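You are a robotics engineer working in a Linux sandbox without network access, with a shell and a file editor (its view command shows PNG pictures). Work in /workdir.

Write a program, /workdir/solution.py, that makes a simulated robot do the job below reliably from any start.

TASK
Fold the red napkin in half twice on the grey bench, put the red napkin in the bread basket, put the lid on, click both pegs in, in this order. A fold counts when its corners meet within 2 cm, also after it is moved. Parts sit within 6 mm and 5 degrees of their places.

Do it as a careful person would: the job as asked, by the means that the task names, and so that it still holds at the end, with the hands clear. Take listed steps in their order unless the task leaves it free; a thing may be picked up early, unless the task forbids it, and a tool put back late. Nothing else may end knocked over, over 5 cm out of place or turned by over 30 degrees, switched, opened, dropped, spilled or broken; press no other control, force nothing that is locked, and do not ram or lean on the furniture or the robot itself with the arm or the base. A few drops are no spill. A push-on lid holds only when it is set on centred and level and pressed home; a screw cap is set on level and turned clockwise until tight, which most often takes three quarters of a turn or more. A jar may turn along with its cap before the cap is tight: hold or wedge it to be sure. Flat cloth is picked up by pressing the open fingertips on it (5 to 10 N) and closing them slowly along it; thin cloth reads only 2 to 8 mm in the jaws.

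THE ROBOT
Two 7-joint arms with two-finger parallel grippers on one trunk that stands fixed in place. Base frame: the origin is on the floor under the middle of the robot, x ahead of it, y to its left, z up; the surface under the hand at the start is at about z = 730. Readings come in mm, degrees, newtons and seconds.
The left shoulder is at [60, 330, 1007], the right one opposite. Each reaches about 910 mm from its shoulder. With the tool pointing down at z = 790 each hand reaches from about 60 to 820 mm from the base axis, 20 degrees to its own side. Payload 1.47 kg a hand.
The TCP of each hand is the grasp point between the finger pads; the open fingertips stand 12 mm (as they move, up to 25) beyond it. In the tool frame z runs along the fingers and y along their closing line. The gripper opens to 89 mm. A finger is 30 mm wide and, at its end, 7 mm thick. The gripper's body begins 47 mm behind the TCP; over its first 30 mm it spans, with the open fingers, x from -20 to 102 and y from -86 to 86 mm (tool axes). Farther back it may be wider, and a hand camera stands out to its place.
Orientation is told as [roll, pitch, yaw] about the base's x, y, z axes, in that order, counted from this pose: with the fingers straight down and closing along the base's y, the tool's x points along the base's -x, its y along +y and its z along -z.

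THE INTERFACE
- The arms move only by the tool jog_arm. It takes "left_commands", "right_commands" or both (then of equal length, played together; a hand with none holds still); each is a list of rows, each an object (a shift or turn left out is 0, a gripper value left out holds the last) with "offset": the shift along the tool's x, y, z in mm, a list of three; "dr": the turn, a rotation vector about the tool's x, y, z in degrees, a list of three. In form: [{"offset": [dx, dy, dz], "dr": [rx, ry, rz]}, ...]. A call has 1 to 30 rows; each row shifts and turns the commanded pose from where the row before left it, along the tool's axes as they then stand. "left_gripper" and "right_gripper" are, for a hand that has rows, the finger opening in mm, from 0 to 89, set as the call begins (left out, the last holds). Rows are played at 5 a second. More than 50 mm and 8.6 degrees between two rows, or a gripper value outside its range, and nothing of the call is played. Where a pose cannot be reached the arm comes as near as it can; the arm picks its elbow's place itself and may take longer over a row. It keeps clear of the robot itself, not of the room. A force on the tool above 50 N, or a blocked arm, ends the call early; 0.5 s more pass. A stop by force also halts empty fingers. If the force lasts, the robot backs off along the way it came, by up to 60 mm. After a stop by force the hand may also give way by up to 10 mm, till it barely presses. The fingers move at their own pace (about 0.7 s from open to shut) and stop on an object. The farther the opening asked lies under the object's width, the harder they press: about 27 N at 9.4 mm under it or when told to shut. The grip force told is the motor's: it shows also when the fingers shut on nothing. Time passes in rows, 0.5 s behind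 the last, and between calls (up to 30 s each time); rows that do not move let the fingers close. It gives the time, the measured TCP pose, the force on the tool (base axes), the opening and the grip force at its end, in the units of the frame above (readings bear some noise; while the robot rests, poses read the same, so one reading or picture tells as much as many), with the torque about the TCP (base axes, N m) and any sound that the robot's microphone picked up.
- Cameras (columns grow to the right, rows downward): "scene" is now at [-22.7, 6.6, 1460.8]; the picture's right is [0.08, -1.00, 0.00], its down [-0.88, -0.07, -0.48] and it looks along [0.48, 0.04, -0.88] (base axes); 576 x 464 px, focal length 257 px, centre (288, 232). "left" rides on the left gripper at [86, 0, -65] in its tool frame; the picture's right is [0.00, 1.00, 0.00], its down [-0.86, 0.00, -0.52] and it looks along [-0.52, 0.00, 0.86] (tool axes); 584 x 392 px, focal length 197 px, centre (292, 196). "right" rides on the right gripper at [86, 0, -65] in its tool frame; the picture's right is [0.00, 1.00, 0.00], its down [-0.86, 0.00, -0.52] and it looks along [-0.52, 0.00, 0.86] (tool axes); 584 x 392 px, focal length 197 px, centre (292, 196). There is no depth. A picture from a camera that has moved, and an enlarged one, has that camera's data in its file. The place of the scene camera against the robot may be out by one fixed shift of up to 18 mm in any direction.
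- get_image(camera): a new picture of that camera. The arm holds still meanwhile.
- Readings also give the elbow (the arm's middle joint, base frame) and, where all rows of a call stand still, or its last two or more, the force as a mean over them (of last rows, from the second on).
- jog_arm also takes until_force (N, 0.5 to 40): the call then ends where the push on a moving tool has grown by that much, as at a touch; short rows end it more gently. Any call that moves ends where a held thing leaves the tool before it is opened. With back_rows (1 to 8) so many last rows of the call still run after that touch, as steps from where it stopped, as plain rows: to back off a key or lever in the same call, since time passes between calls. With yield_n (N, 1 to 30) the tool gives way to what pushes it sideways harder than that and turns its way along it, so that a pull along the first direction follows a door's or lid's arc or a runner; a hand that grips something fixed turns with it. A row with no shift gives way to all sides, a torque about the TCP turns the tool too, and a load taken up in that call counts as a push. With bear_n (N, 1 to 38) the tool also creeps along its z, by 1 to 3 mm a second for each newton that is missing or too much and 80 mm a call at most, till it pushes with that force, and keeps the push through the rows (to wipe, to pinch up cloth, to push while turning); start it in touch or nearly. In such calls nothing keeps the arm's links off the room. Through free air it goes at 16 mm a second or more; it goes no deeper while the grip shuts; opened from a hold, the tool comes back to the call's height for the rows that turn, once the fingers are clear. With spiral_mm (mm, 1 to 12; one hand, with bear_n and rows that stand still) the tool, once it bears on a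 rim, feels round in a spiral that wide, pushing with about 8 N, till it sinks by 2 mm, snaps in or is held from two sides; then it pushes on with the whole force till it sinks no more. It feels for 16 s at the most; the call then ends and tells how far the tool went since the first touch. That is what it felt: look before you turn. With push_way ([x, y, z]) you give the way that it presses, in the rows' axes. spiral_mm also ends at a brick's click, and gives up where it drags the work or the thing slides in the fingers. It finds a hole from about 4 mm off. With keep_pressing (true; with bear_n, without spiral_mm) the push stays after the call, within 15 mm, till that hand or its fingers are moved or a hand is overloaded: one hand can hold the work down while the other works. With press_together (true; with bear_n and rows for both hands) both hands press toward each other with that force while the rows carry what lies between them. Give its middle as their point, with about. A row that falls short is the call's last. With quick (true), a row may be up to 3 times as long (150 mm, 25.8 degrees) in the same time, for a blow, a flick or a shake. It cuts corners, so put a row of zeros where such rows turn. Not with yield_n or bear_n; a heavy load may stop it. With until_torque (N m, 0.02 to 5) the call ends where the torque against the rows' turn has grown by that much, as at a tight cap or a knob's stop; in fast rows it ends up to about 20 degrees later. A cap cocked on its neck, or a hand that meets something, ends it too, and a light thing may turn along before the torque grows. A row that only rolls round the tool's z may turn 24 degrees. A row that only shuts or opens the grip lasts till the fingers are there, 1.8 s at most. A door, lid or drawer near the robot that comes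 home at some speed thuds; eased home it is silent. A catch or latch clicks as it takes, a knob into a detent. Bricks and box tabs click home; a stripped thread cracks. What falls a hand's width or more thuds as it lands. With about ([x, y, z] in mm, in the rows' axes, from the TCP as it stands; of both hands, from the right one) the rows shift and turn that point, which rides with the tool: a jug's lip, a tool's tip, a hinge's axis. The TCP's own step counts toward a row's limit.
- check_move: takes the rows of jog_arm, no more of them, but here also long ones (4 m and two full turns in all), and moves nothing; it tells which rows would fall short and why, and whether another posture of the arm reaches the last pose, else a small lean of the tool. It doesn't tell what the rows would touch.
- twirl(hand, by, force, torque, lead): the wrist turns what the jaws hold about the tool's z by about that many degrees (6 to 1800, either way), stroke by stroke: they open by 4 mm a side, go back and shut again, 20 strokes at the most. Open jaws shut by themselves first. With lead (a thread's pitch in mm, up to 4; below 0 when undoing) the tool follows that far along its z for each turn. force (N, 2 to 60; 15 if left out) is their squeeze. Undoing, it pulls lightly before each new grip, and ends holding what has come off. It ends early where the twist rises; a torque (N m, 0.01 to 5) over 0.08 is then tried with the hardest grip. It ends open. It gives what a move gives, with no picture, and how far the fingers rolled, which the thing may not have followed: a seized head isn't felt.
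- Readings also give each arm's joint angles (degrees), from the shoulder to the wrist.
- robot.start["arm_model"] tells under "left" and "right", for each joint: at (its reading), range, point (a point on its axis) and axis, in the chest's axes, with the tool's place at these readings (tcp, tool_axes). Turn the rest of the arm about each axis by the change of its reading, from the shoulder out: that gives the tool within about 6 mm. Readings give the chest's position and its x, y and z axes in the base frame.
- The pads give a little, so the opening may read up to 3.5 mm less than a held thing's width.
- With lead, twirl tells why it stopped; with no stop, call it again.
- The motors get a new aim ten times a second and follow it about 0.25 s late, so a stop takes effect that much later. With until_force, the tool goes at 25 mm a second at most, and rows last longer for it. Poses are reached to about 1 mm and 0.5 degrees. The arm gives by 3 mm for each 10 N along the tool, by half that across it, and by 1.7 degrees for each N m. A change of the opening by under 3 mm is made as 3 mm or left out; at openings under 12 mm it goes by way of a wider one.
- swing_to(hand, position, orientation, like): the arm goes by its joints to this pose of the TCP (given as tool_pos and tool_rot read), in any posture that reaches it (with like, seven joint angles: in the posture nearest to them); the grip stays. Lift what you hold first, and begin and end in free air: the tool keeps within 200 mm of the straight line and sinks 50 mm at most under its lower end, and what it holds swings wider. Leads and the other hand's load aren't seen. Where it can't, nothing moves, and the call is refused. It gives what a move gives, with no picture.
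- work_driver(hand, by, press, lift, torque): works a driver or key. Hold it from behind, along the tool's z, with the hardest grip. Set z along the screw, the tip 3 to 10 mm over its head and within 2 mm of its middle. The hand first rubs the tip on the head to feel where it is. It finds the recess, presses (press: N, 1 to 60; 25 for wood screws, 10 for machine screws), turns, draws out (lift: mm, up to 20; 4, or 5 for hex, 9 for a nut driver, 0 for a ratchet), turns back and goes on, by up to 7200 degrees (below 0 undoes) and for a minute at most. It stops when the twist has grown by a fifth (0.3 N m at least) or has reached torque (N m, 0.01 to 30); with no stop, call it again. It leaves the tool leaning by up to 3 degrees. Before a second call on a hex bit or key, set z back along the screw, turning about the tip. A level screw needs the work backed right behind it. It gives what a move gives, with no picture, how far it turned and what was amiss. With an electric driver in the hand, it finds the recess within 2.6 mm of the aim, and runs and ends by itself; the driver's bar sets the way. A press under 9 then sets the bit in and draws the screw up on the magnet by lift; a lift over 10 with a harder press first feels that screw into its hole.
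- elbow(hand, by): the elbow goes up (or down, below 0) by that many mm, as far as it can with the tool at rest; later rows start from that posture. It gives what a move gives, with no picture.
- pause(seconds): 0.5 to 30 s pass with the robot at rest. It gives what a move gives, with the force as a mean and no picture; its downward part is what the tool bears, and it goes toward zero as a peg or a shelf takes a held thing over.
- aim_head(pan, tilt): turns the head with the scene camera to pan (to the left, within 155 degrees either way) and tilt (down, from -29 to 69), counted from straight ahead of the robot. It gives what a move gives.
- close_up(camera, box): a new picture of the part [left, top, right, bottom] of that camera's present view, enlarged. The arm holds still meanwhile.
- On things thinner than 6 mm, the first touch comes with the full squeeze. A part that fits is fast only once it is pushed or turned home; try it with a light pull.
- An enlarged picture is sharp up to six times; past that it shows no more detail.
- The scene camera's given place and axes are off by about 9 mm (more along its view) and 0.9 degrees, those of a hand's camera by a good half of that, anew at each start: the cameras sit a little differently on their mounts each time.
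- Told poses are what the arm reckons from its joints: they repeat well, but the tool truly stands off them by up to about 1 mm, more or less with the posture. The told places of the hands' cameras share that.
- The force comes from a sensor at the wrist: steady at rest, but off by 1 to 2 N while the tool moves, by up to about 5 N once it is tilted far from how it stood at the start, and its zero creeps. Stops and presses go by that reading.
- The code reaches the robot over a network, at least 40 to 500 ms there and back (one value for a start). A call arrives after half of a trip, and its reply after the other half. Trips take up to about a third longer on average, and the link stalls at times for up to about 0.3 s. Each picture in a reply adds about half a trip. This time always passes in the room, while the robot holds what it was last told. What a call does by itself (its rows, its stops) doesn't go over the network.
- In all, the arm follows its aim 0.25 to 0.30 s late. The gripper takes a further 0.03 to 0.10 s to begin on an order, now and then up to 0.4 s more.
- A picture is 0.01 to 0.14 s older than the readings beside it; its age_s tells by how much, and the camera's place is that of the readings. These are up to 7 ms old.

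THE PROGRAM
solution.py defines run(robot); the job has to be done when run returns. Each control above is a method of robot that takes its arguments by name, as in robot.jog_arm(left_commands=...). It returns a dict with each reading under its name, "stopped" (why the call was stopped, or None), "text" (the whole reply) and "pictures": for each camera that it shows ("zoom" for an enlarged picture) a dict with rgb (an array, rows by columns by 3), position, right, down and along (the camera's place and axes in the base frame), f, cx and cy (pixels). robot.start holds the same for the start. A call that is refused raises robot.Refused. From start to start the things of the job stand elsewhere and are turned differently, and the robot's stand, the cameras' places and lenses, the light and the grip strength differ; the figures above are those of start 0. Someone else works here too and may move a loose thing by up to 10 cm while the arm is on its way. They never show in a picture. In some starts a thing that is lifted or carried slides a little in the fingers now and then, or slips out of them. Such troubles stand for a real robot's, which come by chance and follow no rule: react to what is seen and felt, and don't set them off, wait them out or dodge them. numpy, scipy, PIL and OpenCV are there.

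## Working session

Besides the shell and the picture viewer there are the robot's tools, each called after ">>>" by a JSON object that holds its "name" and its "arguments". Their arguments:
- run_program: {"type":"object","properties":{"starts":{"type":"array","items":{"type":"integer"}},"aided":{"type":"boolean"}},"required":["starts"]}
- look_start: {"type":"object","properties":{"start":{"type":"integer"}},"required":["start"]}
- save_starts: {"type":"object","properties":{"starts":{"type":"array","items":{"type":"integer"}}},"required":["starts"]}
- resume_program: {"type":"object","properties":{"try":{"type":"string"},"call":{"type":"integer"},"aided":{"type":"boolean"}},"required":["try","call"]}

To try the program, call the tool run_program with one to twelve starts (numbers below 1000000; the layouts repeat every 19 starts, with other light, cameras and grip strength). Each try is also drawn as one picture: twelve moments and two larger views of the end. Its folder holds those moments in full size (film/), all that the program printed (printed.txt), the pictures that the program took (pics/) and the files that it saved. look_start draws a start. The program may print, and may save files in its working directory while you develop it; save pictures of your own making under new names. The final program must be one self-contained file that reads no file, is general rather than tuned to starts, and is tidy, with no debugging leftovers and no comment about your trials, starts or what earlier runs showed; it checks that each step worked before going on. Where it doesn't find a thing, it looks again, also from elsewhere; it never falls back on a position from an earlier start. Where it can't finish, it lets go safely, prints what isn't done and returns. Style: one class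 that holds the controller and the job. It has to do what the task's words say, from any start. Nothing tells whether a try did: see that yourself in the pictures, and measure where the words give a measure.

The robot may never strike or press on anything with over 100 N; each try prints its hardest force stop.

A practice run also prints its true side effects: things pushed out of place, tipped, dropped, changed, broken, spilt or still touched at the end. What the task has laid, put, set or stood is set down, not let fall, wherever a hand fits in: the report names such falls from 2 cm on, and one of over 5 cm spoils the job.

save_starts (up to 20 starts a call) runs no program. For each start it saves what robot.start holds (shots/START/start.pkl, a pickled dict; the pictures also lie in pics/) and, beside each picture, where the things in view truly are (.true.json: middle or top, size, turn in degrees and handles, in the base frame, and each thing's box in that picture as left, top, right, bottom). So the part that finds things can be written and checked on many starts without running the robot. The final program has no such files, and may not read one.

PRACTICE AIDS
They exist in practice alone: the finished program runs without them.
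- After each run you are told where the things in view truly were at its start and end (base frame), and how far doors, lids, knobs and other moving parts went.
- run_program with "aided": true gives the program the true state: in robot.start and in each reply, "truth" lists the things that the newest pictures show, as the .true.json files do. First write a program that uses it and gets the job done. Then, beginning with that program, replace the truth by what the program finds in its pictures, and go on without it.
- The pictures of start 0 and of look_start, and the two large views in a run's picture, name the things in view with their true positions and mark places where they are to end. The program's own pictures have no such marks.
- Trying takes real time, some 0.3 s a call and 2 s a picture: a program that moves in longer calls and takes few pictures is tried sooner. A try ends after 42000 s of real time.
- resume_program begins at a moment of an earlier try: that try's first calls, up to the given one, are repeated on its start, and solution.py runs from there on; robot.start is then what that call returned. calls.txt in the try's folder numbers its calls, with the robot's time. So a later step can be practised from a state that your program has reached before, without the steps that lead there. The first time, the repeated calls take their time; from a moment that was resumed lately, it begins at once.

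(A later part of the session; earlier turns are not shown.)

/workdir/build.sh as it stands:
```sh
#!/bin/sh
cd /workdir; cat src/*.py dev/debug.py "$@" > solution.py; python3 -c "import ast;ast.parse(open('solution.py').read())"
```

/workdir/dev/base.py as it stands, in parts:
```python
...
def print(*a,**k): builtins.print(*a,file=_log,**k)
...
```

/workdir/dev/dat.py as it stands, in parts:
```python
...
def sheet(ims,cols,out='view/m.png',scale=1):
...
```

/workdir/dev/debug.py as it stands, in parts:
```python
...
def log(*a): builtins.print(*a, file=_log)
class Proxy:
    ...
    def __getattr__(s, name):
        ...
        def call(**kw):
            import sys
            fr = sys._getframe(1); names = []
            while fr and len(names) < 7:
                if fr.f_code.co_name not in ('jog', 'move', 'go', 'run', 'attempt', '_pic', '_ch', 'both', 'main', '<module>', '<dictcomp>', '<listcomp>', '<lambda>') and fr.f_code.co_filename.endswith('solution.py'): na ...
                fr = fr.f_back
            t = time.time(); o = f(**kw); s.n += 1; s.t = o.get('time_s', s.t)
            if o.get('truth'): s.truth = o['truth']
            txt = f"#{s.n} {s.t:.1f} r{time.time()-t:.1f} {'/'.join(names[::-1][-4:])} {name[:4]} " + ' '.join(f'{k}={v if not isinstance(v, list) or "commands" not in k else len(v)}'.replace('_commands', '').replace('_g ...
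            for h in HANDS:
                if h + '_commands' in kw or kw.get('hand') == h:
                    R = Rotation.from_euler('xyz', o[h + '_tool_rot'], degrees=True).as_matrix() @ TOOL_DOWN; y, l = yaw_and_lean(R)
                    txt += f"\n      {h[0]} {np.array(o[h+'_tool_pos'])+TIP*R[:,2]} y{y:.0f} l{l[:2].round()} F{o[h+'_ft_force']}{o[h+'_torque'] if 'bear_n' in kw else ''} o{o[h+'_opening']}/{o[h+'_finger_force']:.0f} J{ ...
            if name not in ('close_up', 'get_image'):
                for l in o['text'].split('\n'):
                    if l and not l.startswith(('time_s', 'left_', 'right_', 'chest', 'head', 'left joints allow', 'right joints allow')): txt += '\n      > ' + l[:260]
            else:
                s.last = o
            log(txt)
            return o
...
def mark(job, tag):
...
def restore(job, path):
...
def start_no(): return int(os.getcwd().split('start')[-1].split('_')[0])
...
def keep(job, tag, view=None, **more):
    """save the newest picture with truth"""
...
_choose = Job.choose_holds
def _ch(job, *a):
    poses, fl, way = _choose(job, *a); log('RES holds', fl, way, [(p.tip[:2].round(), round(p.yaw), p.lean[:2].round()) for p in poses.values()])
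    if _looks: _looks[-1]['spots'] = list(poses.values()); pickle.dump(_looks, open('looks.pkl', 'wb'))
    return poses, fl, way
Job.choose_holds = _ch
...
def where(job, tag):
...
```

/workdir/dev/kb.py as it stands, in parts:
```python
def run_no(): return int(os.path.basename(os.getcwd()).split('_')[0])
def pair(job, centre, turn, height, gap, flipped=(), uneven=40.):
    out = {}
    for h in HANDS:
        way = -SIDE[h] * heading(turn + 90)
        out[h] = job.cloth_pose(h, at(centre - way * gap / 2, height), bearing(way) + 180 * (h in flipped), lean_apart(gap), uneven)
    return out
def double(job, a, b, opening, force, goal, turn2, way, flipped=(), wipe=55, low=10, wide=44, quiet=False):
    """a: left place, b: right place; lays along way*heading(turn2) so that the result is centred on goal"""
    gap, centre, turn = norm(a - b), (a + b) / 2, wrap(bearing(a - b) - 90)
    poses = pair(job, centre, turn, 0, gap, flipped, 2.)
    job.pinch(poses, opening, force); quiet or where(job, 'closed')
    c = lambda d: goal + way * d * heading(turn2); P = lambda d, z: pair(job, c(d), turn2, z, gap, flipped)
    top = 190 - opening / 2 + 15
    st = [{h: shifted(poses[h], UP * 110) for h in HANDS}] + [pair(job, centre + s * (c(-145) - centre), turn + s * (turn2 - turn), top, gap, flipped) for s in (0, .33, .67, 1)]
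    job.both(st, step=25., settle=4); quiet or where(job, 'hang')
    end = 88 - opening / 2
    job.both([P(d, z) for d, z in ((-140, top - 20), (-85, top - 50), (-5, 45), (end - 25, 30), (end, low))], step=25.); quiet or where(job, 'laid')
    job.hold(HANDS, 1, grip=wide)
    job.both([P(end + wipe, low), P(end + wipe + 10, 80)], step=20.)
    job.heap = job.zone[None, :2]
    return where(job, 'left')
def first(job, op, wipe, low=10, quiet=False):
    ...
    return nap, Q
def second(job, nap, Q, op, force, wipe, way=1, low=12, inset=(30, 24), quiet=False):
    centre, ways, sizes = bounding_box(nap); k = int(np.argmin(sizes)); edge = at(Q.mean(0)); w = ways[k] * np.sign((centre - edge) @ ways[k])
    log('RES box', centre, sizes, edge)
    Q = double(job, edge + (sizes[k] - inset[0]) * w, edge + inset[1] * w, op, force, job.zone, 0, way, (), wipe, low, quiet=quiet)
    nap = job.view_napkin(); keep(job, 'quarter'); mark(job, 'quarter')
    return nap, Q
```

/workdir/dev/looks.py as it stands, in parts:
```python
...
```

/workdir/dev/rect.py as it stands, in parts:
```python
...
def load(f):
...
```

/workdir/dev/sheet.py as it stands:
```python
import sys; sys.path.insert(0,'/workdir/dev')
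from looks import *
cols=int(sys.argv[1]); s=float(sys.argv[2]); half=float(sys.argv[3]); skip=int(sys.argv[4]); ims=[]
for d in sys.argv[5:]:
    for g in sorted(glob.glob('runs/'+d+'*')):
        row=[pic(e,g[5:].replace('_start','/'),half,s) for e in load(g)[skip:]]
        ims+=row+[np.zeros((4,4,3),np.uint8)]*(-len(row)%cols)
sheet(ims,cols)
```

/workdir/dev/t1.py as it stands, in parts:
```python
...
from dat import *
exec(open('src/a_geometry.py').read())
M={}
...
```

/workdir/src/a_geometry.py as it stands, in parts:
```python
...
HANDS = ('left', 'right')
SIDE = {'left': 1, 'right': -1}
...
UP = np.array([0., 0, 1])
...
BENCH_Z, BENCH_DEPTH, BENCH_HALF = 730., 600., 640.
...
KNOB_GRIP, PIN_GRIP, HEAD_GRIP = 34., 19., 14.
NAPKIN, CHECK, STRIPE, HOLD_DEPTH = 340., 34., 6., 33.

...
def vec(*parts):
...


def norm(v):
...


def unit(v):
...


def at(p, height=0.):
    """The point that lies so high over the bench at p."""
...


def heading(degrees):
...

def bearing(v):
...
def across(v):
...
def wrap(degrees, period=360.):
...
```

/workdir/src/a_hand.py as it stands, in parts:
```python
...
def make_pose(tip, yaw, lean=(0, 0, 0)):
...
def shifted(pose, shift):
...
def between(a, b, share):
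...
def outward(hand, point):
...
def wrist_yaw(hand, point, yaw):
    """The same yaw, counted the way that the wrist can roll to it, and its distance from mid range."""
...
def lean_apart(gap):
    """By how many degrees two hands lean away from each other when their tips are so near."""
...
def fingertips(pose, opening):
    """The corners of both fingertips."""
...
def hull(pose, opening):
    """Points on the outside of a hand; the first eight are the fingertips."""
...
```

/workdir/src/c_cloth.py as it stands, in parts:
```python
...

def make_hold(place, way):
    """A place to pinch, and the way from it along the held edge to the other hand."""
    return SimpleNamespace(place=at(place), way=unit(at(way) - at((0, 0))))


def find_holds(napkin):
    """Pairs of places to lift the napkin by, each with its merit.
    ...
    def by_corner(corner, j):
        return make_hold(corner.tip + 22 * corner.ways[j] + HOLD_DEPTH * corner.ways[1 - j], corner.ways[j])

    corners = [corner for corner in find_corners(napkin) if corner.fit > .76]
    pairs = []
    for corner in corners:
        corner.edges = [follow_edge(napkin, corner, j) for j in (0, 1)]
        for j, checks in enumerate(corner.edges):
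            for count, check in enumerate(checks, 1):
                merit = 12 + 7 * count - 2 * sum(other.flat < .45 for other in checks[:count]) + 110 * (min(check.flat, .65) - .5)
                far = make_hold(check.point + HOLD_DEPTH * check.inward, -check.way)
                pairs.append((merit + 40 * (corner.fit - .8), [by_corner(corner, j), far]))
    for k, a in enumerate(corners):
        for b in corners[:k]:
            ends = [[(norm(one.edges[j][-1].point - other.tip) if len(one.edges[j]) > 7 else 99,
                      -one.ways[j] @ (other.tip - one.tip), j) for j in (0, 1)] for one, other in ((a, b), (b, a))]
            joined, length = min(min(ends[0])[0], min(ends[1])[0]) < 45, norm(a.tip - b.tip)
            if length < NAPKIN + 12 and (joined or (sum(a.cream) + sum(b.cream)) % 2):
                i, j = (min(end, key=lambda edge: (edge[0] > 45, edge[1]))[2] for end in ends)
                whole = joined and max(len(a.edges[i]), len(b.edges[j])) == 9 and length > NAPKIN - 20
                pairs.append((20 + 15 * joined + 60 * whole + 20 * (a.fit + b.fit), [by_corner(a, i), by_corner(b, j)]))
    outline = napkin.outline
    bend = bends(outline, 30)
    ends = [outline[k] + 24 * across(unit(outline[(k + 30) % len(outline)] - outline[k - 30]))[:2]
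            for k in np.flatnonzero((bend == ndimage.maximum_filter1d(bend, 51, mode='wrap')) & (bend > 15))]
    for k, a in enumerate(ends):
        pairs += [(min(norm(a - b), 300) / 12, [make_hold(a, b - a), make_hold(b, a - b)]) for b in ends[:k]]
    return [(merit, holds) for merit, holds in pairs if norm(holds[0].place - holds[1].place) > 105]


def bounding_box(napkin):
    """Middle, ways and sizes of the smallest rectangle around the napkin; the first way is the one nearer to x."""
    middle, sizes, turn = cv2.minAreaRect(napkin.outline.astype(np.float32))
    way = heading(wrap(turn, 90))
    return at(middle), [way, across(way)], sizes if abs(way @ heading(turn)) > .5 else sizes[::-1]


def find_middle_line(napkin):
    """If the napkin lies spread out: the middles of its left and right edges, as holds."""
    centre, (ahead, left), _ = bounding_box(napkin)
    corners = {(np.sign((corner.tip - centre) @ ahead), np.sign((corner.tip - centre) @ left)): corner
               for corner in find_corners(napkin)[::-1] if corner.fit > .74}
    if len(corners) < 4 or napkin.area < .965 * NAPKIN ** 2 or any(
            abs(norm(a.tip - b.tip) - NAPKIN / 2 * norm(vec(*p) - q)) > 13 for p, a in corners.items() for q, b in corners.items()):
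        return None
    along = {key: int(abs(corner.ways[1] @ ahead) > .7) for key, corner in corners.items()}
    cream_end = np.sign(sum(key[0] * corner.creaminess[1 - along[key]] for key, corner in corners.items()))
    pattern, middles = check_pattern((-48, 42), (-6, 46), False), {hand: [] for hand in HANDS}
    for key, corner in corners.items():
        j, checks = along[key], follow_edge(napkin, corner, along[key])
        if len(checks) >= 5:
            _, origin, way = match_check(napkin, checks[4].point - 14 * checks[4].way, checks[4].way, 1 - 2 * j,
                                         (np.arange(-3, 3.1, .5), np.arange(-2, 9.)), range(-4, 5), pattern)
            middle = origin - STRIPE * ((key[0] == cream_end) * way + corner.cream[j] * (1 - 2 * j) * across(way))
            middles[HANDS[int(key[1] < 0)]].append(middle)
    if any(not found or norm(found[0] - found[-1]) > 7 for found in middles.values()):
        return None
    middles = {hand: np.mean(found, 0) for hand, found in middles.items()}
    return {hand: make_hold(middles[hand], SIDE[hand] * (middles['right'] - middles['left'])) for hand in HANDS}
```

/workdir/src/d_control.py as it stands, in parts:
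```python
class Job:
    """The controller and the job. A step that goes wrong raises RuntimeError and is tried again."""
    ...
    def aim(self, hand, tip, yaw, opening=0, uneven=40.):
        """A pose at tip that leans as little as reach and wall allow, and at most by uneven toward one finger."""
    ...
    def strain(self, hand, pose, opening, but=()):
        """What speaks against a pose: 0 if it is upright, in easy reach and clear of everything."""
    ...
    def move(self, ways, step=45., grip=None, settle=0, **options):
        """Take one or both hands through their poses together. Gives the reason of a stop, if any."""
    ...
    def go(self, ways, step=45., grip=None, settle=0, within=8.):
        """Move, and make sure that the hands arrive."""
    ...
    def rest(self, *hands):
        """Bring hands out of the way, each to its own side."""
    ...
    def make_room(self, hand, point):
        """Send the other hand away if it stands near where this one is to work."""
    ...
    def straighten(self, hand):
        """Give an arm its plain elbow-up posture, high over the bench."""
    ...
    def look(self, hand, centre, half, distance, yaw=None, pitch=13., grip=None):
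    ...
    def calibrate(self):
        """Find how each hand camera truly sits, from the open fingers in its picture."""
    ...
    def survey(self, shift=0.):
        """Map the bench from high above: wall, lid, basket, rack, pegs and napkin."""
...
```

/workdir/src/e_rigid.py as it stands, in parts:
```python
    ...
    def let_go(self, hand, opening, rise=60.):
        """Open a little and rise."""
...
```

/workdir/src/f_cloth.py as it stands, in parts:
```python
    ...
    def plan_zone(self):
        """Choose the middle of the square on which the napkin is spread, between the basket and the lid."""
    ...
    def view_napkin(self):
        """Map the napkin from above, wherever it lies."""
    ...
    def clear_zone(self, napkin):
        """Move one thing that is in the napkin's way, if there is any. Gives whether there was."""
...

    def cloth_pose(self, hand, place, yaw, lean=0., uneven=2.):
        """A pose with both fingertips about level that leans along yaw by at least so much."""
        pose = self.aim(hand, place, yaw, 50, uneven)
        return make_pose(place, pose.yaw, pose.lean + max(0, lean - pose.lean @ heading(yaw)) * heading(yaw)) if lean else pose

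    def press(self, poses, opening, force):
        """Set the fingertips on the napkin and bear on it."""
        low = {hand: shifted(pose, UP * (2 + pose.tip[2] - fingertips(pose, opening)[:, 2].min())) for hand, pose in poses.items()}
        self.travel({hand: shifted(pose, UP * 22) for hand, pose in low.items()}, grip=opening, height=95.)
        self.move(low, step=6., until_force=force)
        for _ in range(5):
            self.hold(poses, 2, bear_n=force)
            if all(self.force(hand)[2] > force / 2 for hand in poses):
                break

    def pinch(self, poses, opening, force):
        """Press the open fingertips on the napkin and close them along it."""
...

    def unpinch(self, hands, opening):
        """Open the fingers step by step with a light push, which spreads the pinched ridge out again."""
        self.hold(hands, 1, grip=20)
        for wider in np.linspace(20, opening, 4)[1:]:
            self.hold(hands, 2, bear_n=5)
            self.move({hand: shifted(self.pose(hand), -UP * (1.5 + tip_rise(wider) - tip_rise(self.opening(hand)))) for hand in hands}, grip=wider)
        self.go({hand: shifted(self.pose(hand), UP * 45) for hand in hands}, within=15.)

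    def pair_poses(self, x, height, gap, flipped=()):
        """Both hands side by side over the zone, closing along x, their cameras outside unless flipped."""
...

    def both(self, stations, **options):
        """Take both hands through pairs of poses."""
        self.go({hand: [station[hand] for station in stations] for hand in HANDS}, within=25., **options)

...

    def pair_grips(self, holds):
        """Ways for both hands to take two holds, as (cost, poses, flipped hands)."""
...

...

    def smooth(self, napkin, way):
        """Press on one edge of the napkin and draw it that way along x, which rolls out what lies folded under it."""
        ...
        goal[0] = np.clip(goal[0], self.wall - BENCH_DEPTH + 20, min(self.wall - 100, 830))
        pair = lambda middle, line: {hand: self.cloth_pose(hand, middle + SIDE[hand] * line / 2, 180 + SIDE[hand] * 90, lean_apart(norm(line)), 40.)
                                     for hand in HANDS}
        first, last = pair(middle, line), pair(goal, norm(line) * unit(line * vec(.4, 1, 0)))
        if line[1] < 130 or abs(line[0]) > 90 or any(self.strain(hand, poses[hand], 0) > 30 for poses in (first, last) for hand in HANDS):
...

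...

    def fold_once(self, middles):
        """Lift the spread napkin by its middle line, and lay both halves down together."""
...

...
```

View /workdir/view/m.png

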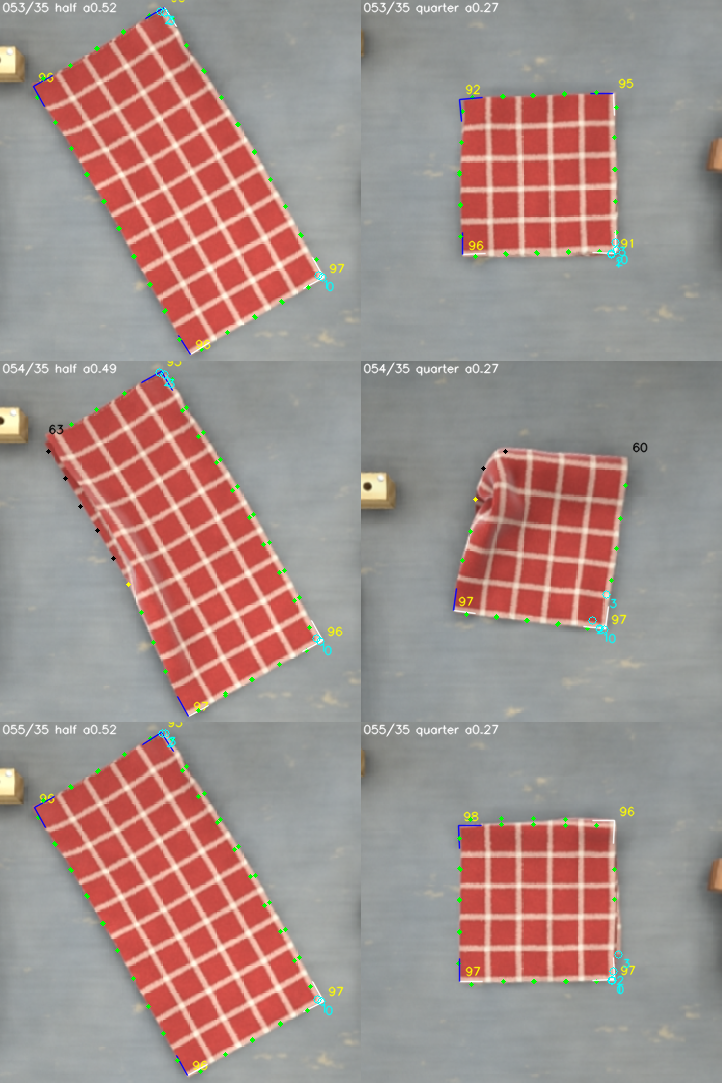

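```bash
cd /workdir; head -3 runs/053_start35/calls.txt | cut -c1-150; tail -2 runs/053_start35/calls.txt | cut -c1-150; python3 - <<'E'
import json,glob,numpy as np
for s in range(19):
    T={}
    for f in glob.glob(f'shots/{s}/pics/*.true.json')+glob.glob(f'shots/{s}/*.true.json'):
        d=json.load(open(f)); d=d if isinstance(d,list) else d.get('things',d)
        for t in d:
            T.setdefault(t['name'],{}).update(t)
    b=T.get('bread basket'); be=T.get('grey bench'); l=T.get('woven basket lid')
    if not b: print(s,'?'); continue
    c=np.array(b.get('centre') or b.get('top'))[:2]; bc=np.array(be.get('centre') or be.get('top'))[:2]
    print(s,'near',bc[0]-300,'bench y',bc[1],'basket',c,[v for k,v in b.items() if 'turn' in k or 'yaw' in k],'dL',int(np.linalg.norm(c-[60,330])),'dR',int(np.linalg.norm(c-[60,-330])), 'lid',l and (l.get('centre'))[:2])
E
```

```text
1 0.2 s get_image
2 0.7 s get_image
3 1.1 s close_up
132 325.3 s jog_arm
133 325.6 s close_up
0 near 175.0 bench y 40.0 basket [ 450. -345.] [-55.0] dL 779 dR 390 lid [383.0, 411.0]
1 near 225.0 bench y 40.0 basket [ 464. -425.] [-170.0] dL 856 dR 415 lid [439.0, 481.0]Traceback (most recent call last):
  File "<stdin>", line 10, in <module>
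AttributeError: 'NoneType' object has no attribute 'get'
```

```bash
cd /workdir; python3 - <<'E'
import json,glob,numpy as np
for s in range(19):
    T={}
    for f in glob.glob(f'shots/{s}/pics/*.true.json')+glob.glob(f'shots/{s}/*.true.json'):
        d=json.load(open(f)); d=d if isinstance(d,list) else d.get('things',d)
        for t in d:
            T.setdefault(t['name'],{}).update(t)
    b=T.get('bread basket'); be=T.get('grey bench') or {'top':[0,0,0]}; l=T.get('woven basket lid')
    if not b: print(s,'?'); continue
    c=np.array(b.get('centre') or b.get('top'))[:2]; bc=np.array(be.get('centre') or be.get('top'))[:2]
    print(s,'near',bc[0]-300,'basket',c,[v for k,v in b.items() if 'turn' in k or 'yaw' in k],'dL',int(np.linalg.norm(c-[60,330])),'dR',int(np.linalg.norm(c-[60,-330])), 'lid',l and (l.get('centre'))[:2])
E
```

```text
0 near 175.0 basket [ 450. -345.] [-55.0] dL 779 dR 390 lid [383.0, 411.0]
1 near 225.0 basket [ 464. -425.] [-170.0] dL 856 dR 415 lid [439.0, 481.0]
2 near -300 basket [ 602. -346.] [-153.0] dL 866 dR 542 lid [458.0, 342.0]
3 near 175.0 basket [ 458. -444.] [134.0] dL 870 dR 414 lid [377.0, 337.0]
4 near 275.0 basket [ 597. -228.] [-92.0] dL 774 dR 546 lid [470.0, 400.0]
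5 near 325.0 basket [ 653. -404.] [-131.0] dL 943 dR 597 lid [503.0, 380.0]
6 near 175.0 basket [ 446. -278.] [143.0] dL 720 dR 389 lid [339.0, 449.0]
7 near 225.0 basket [ 569. -302.] [-31.0] dL 811 dR 509 lid [417.0, 485.0]
8 near 425.0 basket [ 651. -429.] [-115.0] dL 961 dR 599 lid [683.0, 369.0]
9 near 175.0 basket [ 379. -209.] [-9.0] dL 626 dR 341 lid [397.0, 599.0]
10 near 225.0 basket [ 584. -372.] [-115.0] dL 876 dR 525 lid [422.0, 401.0]
11 near -300 basket [ 631. -361.] [3.0] dL 896 dR 571 lid [511.0, 324.0]
12 near 225.0 basket [ 549. -293.] [-135.0] dL 791 dR 490 lid [550.0, 480.0]
13 near 175.0 basket [ 407. -263.] [-86.0] dL 687 dR 353 lid [395.0, 505.0]
14 near 175.0 basket [ 364. -414.] [17.0] dL 803 dR 315 lid [349.0, 252.0]
15 near 275.0 basket [ 623. -369.] [26.0] dL 897 dR 564 lid [492.0, 342.0]
16 near 275.0 basket [ 500. -342.] [170.0] dL 803 dR 440 lid [472.0, 366.0]
17 near 175.0 basket [ 362. -408.] [-171.0] dL 797 dR 311 lid [366.0, 447.0]
18 near 275.0 basket [ 506. -443.] [-178.0] dL 892 dR 460 lid [447.0, 371.0]
```

```bash
cd /workdir; python3 - <<'E'
s=open('dev/kb.py').read()
s=s.replace("def pair(job, centre, turn, height, gap, flipped=(), uneven=40.):","def pair(job, centre, turn, height, gap, flipped=(), uneven=40., pitch=0):")
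s=s.replace("""lean_apart(gap), uneven)
    return out""","""lean_apart(gap), uneven)
        if pitch: p = out[h]; out[h] = make_pose(p.tip, p.yaw, p.lean + max(0, pitch - p.lean @ heading(turn)) * heading(turn))
    return out""")
s=s.replace("wide=44, quiet=False):","wide=44, quiet=False, pitch=0):")
s=s.replace("P = lambda d, z: pair(job, c(d), turn2, z, gap, flipped)","P = lambda d, z, share=1: pair(job, c(d), turn2, z, gap, flipped, pitch=pitch * share)")
s=s.replace("job.both([P(end + wipe, low), P(end + wipe + 10, 80)], step=20.)","job.both([P(end + wipe, low, .6), P(end + wipe + 10, 80, .3)], step=20.)")
s=s.replace("inset=(30, 24), quiet=False):","inset=(30, 24), quiet=False, pitch=0, wide=44):")
s=s.replace("op, force, job.zone, 0, way, (), wipe, low, quiet=quiet)","op, force, job.zone + vec(85 * bool(pitch), 0, 0), 0, way, (), wipe, low, wide, quiet=quiet, pitch=pitch)")
s+='''
def transfer(job, nap, Q, d, op, force, enter, quiet=False):
    corner = at(Q.mean(0)); out = unit(corner - bounding_box(nap)[0]); C = job.basket.centre
    u = min((heading(job.basket.yaw + 45 + 90 * k) for k in range(4)), key=lambda w: abs(wrap(bearing(w) - enter)))
    p0 = corner - d * out; turn = wrap(bearing(u) - bearing(out))
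    yaw = min((bearing(out), bearing(out) + 180), key=lambda y: max(wrist_yaw('right', p0, y)[1], wrist_yaw('right', C + 80 * u, y + turn)[1]))
    pose = job.cloth_pose('right', p0, yaw); job.make_room('right', p0)
    job.pinch({'right': pose}, op, force); quiet or where(job, 'closed')
    A = lambda along, h: job.aim('right', at(C + along * u, h), yaw + turn, op)
    job.go({'right': [shifted(pose, UP * 40 + 15 * out), A(-215, 105), A(-60, 90)]}, step=22.); quiet or where(job, 'rim')
    job.go({'right': [A(60, 45), A(135 - d, 25), A(120 - d, 8)]}, step=18.); quiet or where(job, 'in')
    job.let_go('right', op, 90.); job.heap = C[None, :2]
    Q = where(job, 'left'); job._view = job.look('right', at(C, 8), 150, 330); keep(job, 'basket')
'''
open('dev/kb.py','w').write(s)
E
cat > dev/k3.py <<'E'
def main(job):
    restore(job, '../049_start35/state_flat.pkl')
    v = (run_no() - 56) % 2
    nap, Q = first(job, 46, 30, quiet=True)
    if v == 0:
        nap, Q = second(job, nap, Q, 72, 10, 55, -1, 16, pitch=35, wide=34)
        transfer(job, nap, Q, 45, 56, 10, -145)
    else:
        nap, Q = second(job, nap, Q, 48, 10, 30, -1, 16, pitch=40, wide=30)
        transfer(job, nap, Q, 58, 72, 12, -55)
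E
./build.sh dev/kb.py dev/k3.py
cat > show.sh <<'E'
#!/bin/bash
# show.sh COLS SCALE HALF SKIP RUN...
cd /workdir; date; c=$1; s=$2; h=$3; k=$4; shift 4
for r in "$@"; do for d in runs/$r*; do echo $d; grep "RES\|Error" $d/log.txt | grep -v "sides\|raise\|RES box" | sed 's/RES //; s/, /,/g' | cut -c1-150; done; done; python3 dev/sheet.py $c $s $h $k "$@"
E
chmod +x show.sh
```

```text
(no output)
```

>>> {"name": "resume_program", "arguments": {"try": "049_start35", "call": 101, "aided": true}}

```text
start 35: the program ran to its end; ended at 368 s after 46 calls; force stops 0; side effects: none; picture: runs/056_start35/film.png
truly, at the start (base frame, mm): red napkin middle [526.0, -12.0, 750.0], its own corners [[620.0, 35.0, 731.0], [551.0, -68.0, 731.0], [546.0, -139.0, 735.0], [436.0, 107.0, 731.0]], 30% lying open; grey bench top [575.0, -10.0, 730.0], turned -90.0 degrees; bread basket top [500.0, -342.0, 734.0], turned 170.0 degrees; bread basket middle [500.0, -342.0, 757.0], turned 170.0 degrees; woven basket lid middle [471.0, 366.0, 757.0], turned -93.0 degrees; red lid peg middle [775.0, 201.0, 740.0], turned -22.0 degrees; red lid peg middle [703.0, -76.0, 740.0], turned -146.0 degrees
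truly, at the end (base frame, mm): red napkin middle [552.0, -259.0, 761.0], its own corners [[581.0, -209.0, 731.0], [653.0, -261.0, 731.0], [641.0, -258.0, 777.0], [420.0, -409.0, 738.0]], 31% lying open; grey bench top [575.0, -10.0, 730.0], turned -90.0 degrees; bread basket top [500.0, -342.0, 734.0], turned 170.0 degrees; bread basket middle [500.0, -342.0, 757.0], turned 170.0 degrees; woven basket lid middle [471.0, 366.0, 757.0], turned -93.0 degrees; red lid peg middle [706.0, 269.0, 741.0], turned 56.0 degrees; red lid peg middle [657.0, -313.0, 741.0], turned 92.0 degrees
```

>>> {"name": "resume_program", "arguments": {"try": "049_start35", "call": 101, "aided": true}}

```text
start 35: the program ran to its end; ended at 361 s after 45 calls; force stops 0; side effects: none; picture: runs/057_start35/film.png
truly, at the start (base frame, mm): red napkin middle [526.0, -12.0, 750.0], its own corners [[620.0, 35.0, 731.0], [551.0, -68.0, 731.0], [546.0, -139.0, 735.0], [436.0, 107.0, 731.0]], 30% lying open; grey bench top [575.0, -10.0, 730.0], turned -90.0 degrees; bread basket top [500.0, -342.0, 734.0], turned 170.0 degrees; bread basket middle [500.0, -342.0, 757.0], turned 170.0 degrees; woven basket lid middle [471.0, 366.0, 757.0], turned -93.0 degrees; red lid peg middle [775.0, 201.0, 740.0], turned -22.0 degrees; red lid peg middle [703.0, -76.0, 740.0], turned -146.0 degrees
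truly, at the end (base frame, mm): red napkin middle [536.0, -277.0, 755.0], its own corners [[461.0, -211.0, 732.0], [517.0, -212.0, 731.0], [584.0, -430.0, 735.0], [567.0, -435.0, 735.0]], 27% lying open; grey bench top [575.0, -10.0, 730.0], turned -90.0 degrees; bread basket top [500.0, -342.0, 734.0], turned 170.0 degrees; bread basket middle [500.0, -342.0, 757.0], turned 170.0 degrees; woven basket lid middle [471.0, 366.0, 757.0], turned -93.0 degrees; red lid peg middle [706.0, 269.0, 741.0], turned 56.0 degrees; red lid peg middle [701.0, -250.0, 741.0], turned 92.0 degrees
```

```bash
cd /workdir; ./show.sh 2 1.2 150 1 056 057
```

```text
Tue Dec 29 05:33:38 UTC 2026
runs/056_start35
left [[422,-143,2],[423,-137,1],[720,33,1],[719,31,4]] max 346 open 0.51 top 14.0 op 43.7 44.0
closed [[453,-128,2],[440,-124,1],[698,24,2],[686,11,1]] max 297 open 0.43 top 37.0 op 11.8 3.3
hang [[728,-88,27],[729,-68,9],[750,-79,12],[756,-85,32]] max 39 open 0.06 top 198.0 op 11.8 3.3
laid [[671,-91,1],[693,-73,1],[691,-83,4],[674,-92,3]] max 28 open 0.25 top 41.0 op 11.5 3.3
left [[672,-91,1],[693,-73,1],[692,-83,4],[674,-91,2]] max 27 open 0.27 top 22.0 op 33.7 34.4
closed [[679,-86,1],[696,-71,1],[683,-87,18],[668,-71,36]] max 44 open 0.24 top 36.0 op 33.7 2.2
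rim [[677,-109,1],[699,-121,1],[623,-250,12],[530,-321,119]] max 287 open 0.32 top 119.0 op 33.7 2.2
in [[581,-209,1],[653,-261,1],[640,-257,44],[419,-397,37]] max 273 open 0.3 top 72.0 op 33.7 3.0
left [[581,-209,1],[653,-261,1],[641,-258,47],[420,-409,8]] max 276 open 0.31 top 71.0 op 33.7 55.5
runs/057_start35
left [[423,-144,2],[425,-140,1],[721,35,1],[718,31,4]] max 347 open 0.51 top 15.0 op 43.7 44.0
closed [[442,-134,2],[442,-131,1],[704,20,2],[701,19,3]] max 303 open 0.46 top 30.0 op 3.0 3.0
hang [[713,-83,30],[723,-78,22],[752,-85,26],[765,-89,41]] max 53 open 0.08 top 199.0 op 3.0 3.0
laid [[668,-94,1],[684,-85,1],[680,-87,4],[676,-87,4]] max 18 open 0.25 top 30.0 op 3.0 3.0
left [[668,-94,1],[684,-85,1],[680,-86,3],[675,-86,4]] max 18 open 0.27 top 24.0 op 29.6 29.6
closed [[675,-91,1],[690,-83,1],[684,-71,21],[646,-69,37]] max 58 open 0.23 top 37.0 op 29.6 3.3
rim [[554,-155,1],[565,-141,1],[501,-335,80],[473,-319,115]] max 230 open 0.22 top 119.0 op 29.6 3.3
in [[462,-212,2],[516,-213,1],[574,-438,21],[542,-420,37]] max 252 open 0.25 top 59.0 op 29.6 3.3
left [[461,-211,2],[517,-212,1],[584,-430,5],[567,-435,5]] max 251 open 0.27 top 61.0 op 29.6 72.5
```

View /workdir/view/m.png

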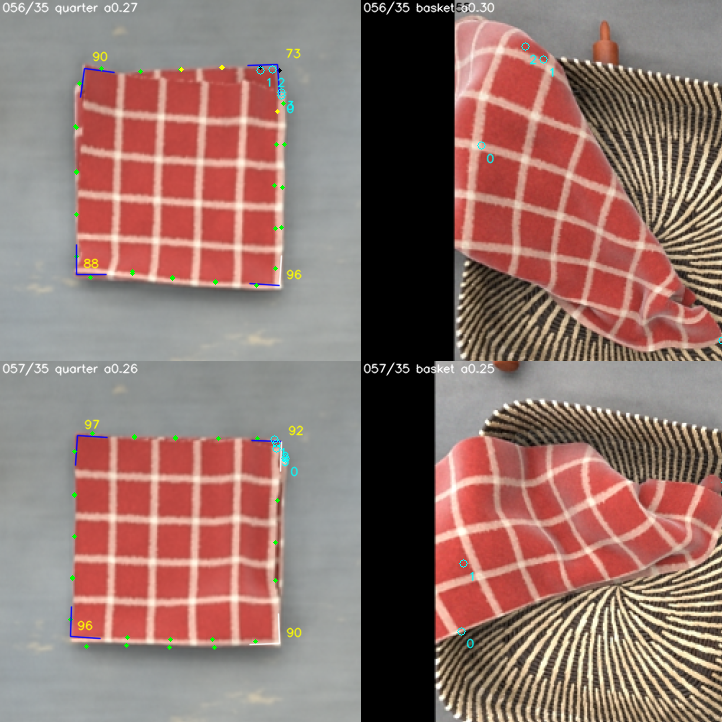

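```bash
cd /workdir; for d in runs/049_*; do echo $d $(stat -c %y $d/solution.py | cut -c12-19) $(stat -c %y $d/film.png | cut -c12-19) $(tail -1 $d/calls.txt); done; for d in runs/05[1-7]*; do echo $d $(stat -c %y $d/solution.py | cut -c12-19) $(stat -c %y $d/film.png | cut -c12-19); done; python3 - <<'E'
import re,collections
T=collections.Counter();R=collections.Counter();N=collections.Counter()
for s in (32,35,37):
    t0=0
    for l in open(f'/workdir/runs/049_start{s}/log.txt'):
        m=re.match(r'#\d+ ([\d.]+) r([\d.]+) (\S*) (\w+)',l)
        if m:
            t=float(m[1]); k=m[3].split('/')[0]+' '+m[4]; T[k]+=t-t0; R[k]+=float(m[2]); N[k]+=1; t0=t
for k,v in R.most_common(16): print(k,N[k],round(T[k]),round(v))
E
```

```text
runs/049_start22 02:19:59 00:00:00 158 352.5 s close_up
runs/049_start30 02:19:34 00:00:00 161 383.4 s close_up
runs/049_start32 02:19:33 00:00:00 107 280.1 s close_up
runs/049_start33 02:19:56 00:00:00 183 448.8 s close_up
runs/049_start34 02:19:32 00:00:00 185 458.0 s close_up
runs/049_start35 02:19:32 00:00:00 112 281.8 s close_up
runs/049_start36 02:19:36 00:00:00 189 451.1 s close_up
runs/049_start37 02:19:34 00:00:00 103 219.0 s close_up
runs/051_start35 03:53:12 00:00:00
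runs/052_start35 04:31:50 00:00:00
runs/053_start35 04:50:07 00:00:00
runs/054_start35 04:56:17 00:00:00
runs/055_start35 05:03:39 00:00:00
runs/056_start35 05:12:08 00:00:00
runs/057_start35 05:22:23 00:00:00
spread jog_ 80 244 2028
fold_once jog_ 27 78 772
smooth jog_ 35 80 414
clear_zone jog_ 51 128 246
view_napkin jog_ 30 118 237
survey jog_ 12 44 59
view_napkin clos 28 0 44
straighten swin 6 27 42
upkeep swin 5 18 38
upkeep jog_ 5 13 27
straighten jog_ 6 19 22
survey get_ 9 0 14
recover jog_ 2 6 13
survey clos 6 0 8
clear_zone clos 7 0 8
calibrate clos 6 0 8
```

```bash
cd /workdir; cp -r src src_v1; python3 - <<'E'
s=open('src/c_cloth.py').read()
s=s.replace('''def make_hold(place, way):
    """A place to pinch, and the way from it along the held edge to the other hand."""
    return SimpleNamespace(place=at(place), way=unit(at(way) - at((0, 0))))
''','''def make_hold(place, way, inward=None, corner=False):
    """A place to lift by, the way from it along the held edge to the other hand, and, on a true edge, the way inward."""
    return SimpleNamespace(place=at(place), way=unit(at(way) - at((0, 0))), inward=inward, corner=corner)
''')
s=s.replace("return make_hold(corner.tip + 22 * corner.ways[j] + HOLD_DEPTH * corner.ways[1 - j], corner.ways[j])","return make_hold(corner.tip, corner.ways[j], corner.ways[1 - j], True)")
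s=s.replace("far = make_hold(check.point + HOLD_DEPTH * check.inward, -check.way)","far = make_hold(check.point, -check.way, check.inward)")
s=s.replace("if norm(holds[0].place - holds[1].place) > 105]","if norm(holds[0].place - holds[1].place) > 105 + 20 * sum(hold.corner for hold in holds)]")
open('src/c_cloth.py','w').write(s)

s=open('src/f_cloth.py').read()
a=s.index("    def cloth_pose("); b=s.index("    def press(")
s=s[:a]+'''    def cloth_pose(self, hand, place, yaw, leans=(), uneven=2.):
        """A pose with both fingertips about level that leans at least as far as each of leans says."""
        pose = self.aim(hand, place, yaw, 50, uneven)
        lean = pose.lean
        for least in leans:
            lean = lean + max(0, norm(least) - lean @ unit(least)) * unit(least)
        return make_pose(place, pose.yaw, lean)

'''+s[b:]
s=s.replace('''        low = {hand: shifted(pose, UP * (2 + pose.tip[2] - fingertips(pose, opening)[:, 2].min())) for hand, pose in poses.items()}
''','''        width = lambda hand: opening[hand] if isinstance(opening, dict) else opening
        low = {hand: shifted(pose, UP * (2 + pose.tip[2] - fingertips(pose, width(hand))[:, 2].min())) for hand, pose in poses.items()}
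''')
a=s.index("    def unpinch("); b=s.index("    def both(")
s=s[:a]+'''    def pair_poses(self, centre, height, gap, askew, turn=0., pitch=0., uneven=40.):
        """Both hands side by side about centre, facing along turn, the fingers pitched that way.

        They close across the line between them, cameras outside, but for the turn that askew gives for each.
        """
        ways = {hand: -SIDE[hand] * heading(turn + 90) for hand in HANDS}
        return {hand: self.cloth_pose(hand, at(centre - way * gap / 2, height), bearing(way) + askew[hand],
                                      [lean_apart(gap) * way, pitch * heading(turn)], uneven) for hand, way in ways.items()}

'''+s[b:]
a=s.index("    def pair_grips("); b=s.index("    def smooth(")
s=s[:a]+'''    def hold_grip(self, hand, hold, wide):
        """How to pinch a hold: place, turn of the hand against the edge, and opening."""
        if hold.inward is None:
            return hold.place, 0, 50
        if self.variant == 'perp' and wide:
            return hold.place + 34 * hold.corner * hold.way + 10 * hold.inward, -90 * SIDE[hand], 50
        if self.variant == 'diag' and hold.corner:
            return hold.place + 18 * (hold.way + hold.inward), wrap(bearing(hold.way + hold.inward) - bearing(hold.way)), 84
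        return hold.place + 20 * hold.corner * hold.way + 10 * hold.inward, 0, 50

    def pair_grips(self, holds):
        """Ways for both hands to take two holds, with their costs."""
        wide = norm(holds[0].place - holds[1].place) > 180 + 34 * sum(hold.corner for hold in holds)
        places, askews, openings = zip(*(self.hold_grip(hand, hold, wide) for hand, hold in zip(HANDS, holds)))
        line = places[0] - places[1]
        turn, gap = wrap(bearing(line) - 90), norm(line)
        if abs(turn) > 105 or min(place[0] for place in places) < self.wall - BENCH_DEPTH + 15:
            return
        for flipped in [()] + [('left',), ('right',)] * (gap > 225 or abs(askews[0]) > 80) + [HANDS] * (gap > 290 or abs(askews[0]) > 80):
            cost, poses, turned = .2 * max(0, abs(turn) - 55) + 3 * len(flipped), {}, {}
            for hand, hold, place, askew in zip(HANDS, holds, places, askews):
                turned[hand] = askew - SIDE[hand] * 180 * (hand in flipped)
                square, middle = 180 + SIDE[hand] * 90 + turn, bearing(outward(hand, place)) + 180
                bent, most = wrap(bearing(hold.way) - square), np.clip(gap - 110, 15, 65)
                yaw = np.clip(square + np.clip(bent, -most, most) + turned[hand], middle - 160, middle + 160)
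                poses[hand] = self.cloth_pose(hand, place, yaw, [lean_apart(gap) * heading(yaw - turned[hand])])
                cost += .5 * abs(square + bent + turned[hand] - yaw) + self.strain(hand, shifted(poses[hand], UP * 3), 50)
                cost += max(0, abs(square - turn + turned[hand] - 180 + SIDE[hand] * 20) - 160)
            yield cost, SimpleNamespace(poses=poses, askew=turned, opening=dict(zip(HANDS, openings)),
                                        reach=NAPKIN - 4 - sum(hold.way @ (place - hold.place) if hold.corner else 17 for hold, place in zip(holds, places)),
                                        edge=holds[0].inward is not None)

    def choose_holds(self, napkin, doubt):
        """The best grip to lift the napkin with, and the way along x to lay it.

        That way keeps the same face down. An edge that led the last time is passed over; doubt adds chance.
        """
        choices = []
        for merit, holds in sorted(find_holds(napkin), key=lambda pair: -pair[0])[:25]:
            merit += doubt * self.chance.random()
            for a, b in (holds, holds[::-1]):
                way = 1 if (napkin.centre - a.place) @ across(a.place - b.place) > 0 else -1
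                again = way == self.way and unit(a.place - b.place)[1] > .8
                choices += [(merit - cost - 25 * again, grip, way) for cost, grip in self.pair_grips((a, b))]
        if not choices:
            raise RuntimeError('the napkin shows no places to lift it by')
        return max(choices, key=lambda choice: choice[0])[1:]

    def spread(self, napkin, doubt):
        """Lift the napkin with both hands, draw it taut and lay it out with a long drag."""
        grip, way = self.choose_holds(napkin, doubt)
        gap = norm(grip.poses['left'].tip - grip.poses['right'].tip)
        pair = lambda x, height, gap: self.pair_poses(vec(x, self.zone[1], 0), height, gap, grip.askew)
        length = NAPKIN - 10 + 35 * (gap < 230)
        end = max(self.zone[0] + (190 if grip.edge else 150) * way, self.wall - BENCH_DEPTH + (30 if grip.edge else 70))
        start, top = np.clip(end - way * (length + 70), 270, min(790, self.wall - 110)), length + 20
        self.pinch(grip.poses, grip.opening, 8)
        lifted = pair(start, top, gap)
        stations = [{hand: shifted(self.pose(hand), UP * 50) for hand in HANDS}]
        for share in (.25, .5, .75):
            stations.append({hand: between(stations[0][hand], lifted[hand], share) for hand in HANDS})
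            apart = stations[-1]['left'].tip - stations[-1]['right'].tip
            for hand in HANDS:
                stations[-1][hand].tip += SIDE[hand] * (gap * unit(apart) - apart) / 2
        self.heap, self.way = self.zone[None, :2], way
        self.both(stations + [lifted], step=35.)
        if gap < grip.reach - 8 and all(self.opening(hand) > .6 for hand in HANDS):
            self.move(pair(start, top, grip.reach + 6), step=10., until_force=3.5)
            gap = min(norm(self.pose('left').tip - self.pose('right').tip) - 3, grip.reach)
        else:
            self.hold(HANDS, 4)
        path = (start + way * 50, top - 35), (start + way * (top - 60), 45), (end, 14)
        self.both([pair(x, height, gap) for x, height in path], step=35.)
        self.hold(HANDS, 1, grip=60)
        self.both([pair(end + way * 10, 70, gap)])

'''+s[b:]
s=s.replace('''        pair = lambda middle, line: {hand: self.cloth_pose(hand, middle + SIDE[hand] * line / 2, 180 + SIDE[hand] * 90, lean_apart(norm(line)), 40.)
                                     for hand in HANDS}
''','''        pair = lambda middle, line: self.pair_poses(middle, 0, norm(line), dict.fromkeys(HANDS, 0), bearing(line) - 90)
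''')
a=s.index("    def fold_once(")
s=s[:a]+'''    def fold(self, left, right, goal, turn, askew, force, pitch=0.):
        """Pinch up a small ridge through two places, lift the napkin by it, and lay both halves down together.

        The fold leads, against the way turn, and the napkin's middle ends at goal.
        """
        gap, centre, first = norm(left - right), (left + right) / 2, wrap(bearing(left - right) - 90)
        poses = self.pair_poses(centre, 0, gap, askew, first, uneven=2.)
        self.pinch(poses, 47, force)
        laid = lambda along, height, share=1.: self.pair_poses(goal - along * heading(turn), height, gap, askew, turn, pitch * share)
        start = goal + 140 * heading(turn)
        stations = [self.pair_poses(centre + share * (start - centre), 180, gap, askew, first + share * (turn - first)) for share in (0, .33, .67, 1)]
        self.heap = goal[None, :2]
        self.both([{hand: shifted(pose, UP * 110) for hand, pose in poses.items()}] + stations, step=25., settle=4)
        wide = 44 - pitch / 3.5
        low = max(10, 6 + max(BENCH_Z - hull(pose, wide)[:, 2].min() for pose in laid(65, 0).values()))
        self.both([laid(-135, 160, .4), laid(-85, 130, .7), laid(-5, 45), laid(40, max(30, low)), laid(65, low)], step=25.)
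        self.hold(HANDS, 1, grip=wide)
        self.both([laid(95, low, .7), laid(105, 80, .3)], step=20.)

    def fold_once(self, middles):
        way = middles['left'].way
        self.fold(middles['left'].place + 20 * way, middles['right'].place - 20 * way, self.zone + vec(20, 20, 0), FIRST_FOLD,
                  {'left': 0, 'right': 180}, 8)

    def fold_again(self, napkin, pitch):
        centre, way, (width, _) = bounding_box(napkin, FIRST_FOLD)
        self.fold(centre - (width / 2 - 30) * way, centre + (width / 2 - 26) * way, self.zone + vec(85, 0, 0), 0, dict.fromkeys(HANDS, 0), 10, pitch)

    def put_napkin(self, napkin, kind):
        """Take the twice folded napkin by its four corners, and draw it over a corner of the basket into it."""
        centre, way, sizes = bounding_box(napkin, 0)
        sign = -1 if kind == 'D' else 1
        corner, out = centre + sign * ((sizes[0] / 2 - 4) * way - (sizes[1] / 2 - 4) * across(way)), sign * unit(way - across(way))
        place, yaw, opening = {'A': (corner - 16 * out, bearing(out) + 90, 64), 'B': (corner - 22 * way + 12 * across(way), bearing(way), 56),
                               'C': (corner - 27 * out, bearing(out), 89), 'D': (corner - 27 * out, bearing(out), 89)}[kind]
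        basket, options = self.basket.centre, []
        for entry in (heading(self.basket.yaw + turn) for turn in (45, 135, 225, 315)):
            toward = bearing(basket - 215 * entry - place)
            bends = wrap(toward - bearing(out)), wrap(bearing(entry) - toward)
            for flip in (0, 180):
                pick = self.cloth_pose('right', place, yaw + flip)
                aim = lambda along, height, entry=entry, yaw=pick.yaw + sum(bends): self.aim('right', at(basket + along * entry, height), yaw, opening)
                cost = abs(bends[0]) + abs(bends[1]) + 400 * (abs(aim(0, 0).yaw - pick.yaw - sum(bends)) > 1)
                cost += self.strain('right', shifted(pick, UP * 3), opening) + sum(self.strain('right', aim(*step), 30, [self.basket]) for step in ((-215, 105), (105, 25)))
                options.append((cost, pick, aim))
        _, pick, aim = min(options, key=lambda option: option[0])
        self.make_room('right', place)
        self.pinch({'right': pick}, opening, 8)
        self.go({'right': [shifted(pick, UP * 40 + 15 * out), aim(-215, 105), aim(-60, 90)]}, step=22.)
        self.heap = basket[None, :2]
        self.go({'right': [aim(60, 45), aim(108, 25), aim(95, 10)]}, step=18.)
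        self.let_go('right', 50, 90.)
'''
open('src/f_cloth.py','w').write(s)

s=open('src/c_cloth.py').read()
a=s.index("def bounding_box("); b=s.index("def find_middle_line(")
s=s[:a]+'''def bounding_box(napkin, about):
    """The smallest rectangle around the napkin: its middle, the way of the side nearest to about, and the sizes along and across."""
    middle, sizes, turn = cv2.minAreaRect(napkin.outline.astype(np.float32))
    way = heading(about + wrap(turn - about, 90))
    return at(middle), way, sizes if abs(way @ heading(turn)) > .5 else sizes[::-1]


'''+s[b:]
s=s.replace("    centre, (ahead, left), _ = bounding_box(napkin)\n","    centre, ahead, _ = bounding_box(napkin, 0)\n    left = across(ahead)\n")
open('src/c_cloth.py','w').write(s)
s=open('src/a_geometry.py').read()
s=s.replace("NAPKIN, CHECK, STRIPE, HOLD_DEPTH = 340., 34., 6., 33.","NAPKIN, CHECK, STRIPE = 340., 34., 6.\nFIRST_FOLD = -60.")
open('src/a_geometry.py','w').write(s)
s=open('dev/debug.py').read()
s=s.replace("""    poses, fl, way = _choose(job, *a); log('RES holds', fl, way, [(p.tip[:2].round(), round(p.yaw), p.lean[:2].round()) for p in poses.values()])""","""    g, way = _choose(job, *a); poses = g.poses; log('RES holds', g.askew, g.opening, way, [(p.tip[:2].round(), round(p.yaw), p.lean[:2].round()) for p in poses.values()])""").replace("    return poses, fl, way","    return g, way")
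s+='''
_pinch = Job.pinch
def _pi(job, poses, *a):
    try: _pinch(job, poses, *a)
    finally: log('RES op', [job.opening(h) for h in poses])
Job.pinch = _pi
'''
s=s.replace("'_ch', 'both'","'_ch', '_pi', 'both'")
open('dev/debug.py','w').write(s)
E
cat > dev/k2.py <<'E'
def recover(job):
    for h in HANDS:
        if job.opening(h) < 30:
            job.hold([h], 1, grip=60)
    job.rest(*HANDS)
def upkeep(job):
    for h in HANDS:
        J = job.state[h + '_joint angles']
        if max(abs(J[0]), abs(J[2])) > 70: job.straighten(h)
def main(job):
    k = start_no() - 20; job.variant = ['perp', 'par', 'diag'][k % 3]; kind = 'CABD'[k % 4]; pitch = [40, 55][k // 3 % 2]
    log('RES', job.variant, kind, pitch)
    job.calibrate()
    for h in HANDS: job.straighten(h)
    job.survey(); mid = None; job.plan_zone(); log('RES zone', job.zone, job.wall, len(job.pegs), job.rack)
    passes = 0; tag = 'p0'; laid = False
    for n in range(26):
        try:
            upkeep(job)
            nap = job.view_napkin(); keep(job, tag); mark(job, 'n%d' % n)
            if job.clear_zone(nap): log('RES cleared'); continue
            mid = find_middle_line(nap)
            if mid: break
            if laid and nap.area > .6 * NAPKIN ** 2: laid = False; job.smooth(nap, -job.way); tag = 'p%ds' % passes; continue
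            if passes >= 6: break
            passes += 1; tag = 'p%d' % passes; job.spread(nap, 0 if passes < 5 else 20); laid = True
        except RuntimeError as e:
            log('RES RETRY', e); recover(job)
    if not mid: return
    mark(job, 'flat')
    job.fold_once(mid); nap = job.view_napkin(); keep(job, 'half'); mark(job, 'half'); upkeep(job)
    job.fold_again(nap, pitch); nap = job.view_napkin(); keep(job, 'quarter'); mark(job, 'quarter'); where(job, 'Q'); upkeep(job)
    job.put_napkin(nap, kind); job._view = job.look('right', at(job.basket.centre, 8), 170, 400); keep(job, 'basket'); where(job, 'B')
E
./build.sh dev/k2.py; cat dev/lib.py | head -30; cat dev/off.py | head -40
```

```text
import sys,pickle,json,glob,time; sys.path.insert(0,'/workdir/dev')
from dat import *
for _f in sorted(glob.glob('/workdir/src/[a-c]_*.py')): exec(open(_f).read())
show=lambda im:np.ascontiguousarray(np.clip(im[::-1,::-1],0,255).astype(np.uint8))
np.set_printoptions(suppress=True,linewidth=200)
from lib import *
for _f in [1]: exec(''.join(open(f).read() for f in sorted(glob.glob('/workdir/src/[d-y]_*.py'))))
def fake(path):
    job=Job(SimpleNamespace(start={})); vars(job).update(pickle.load(open(path,'rb'))); return job
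```

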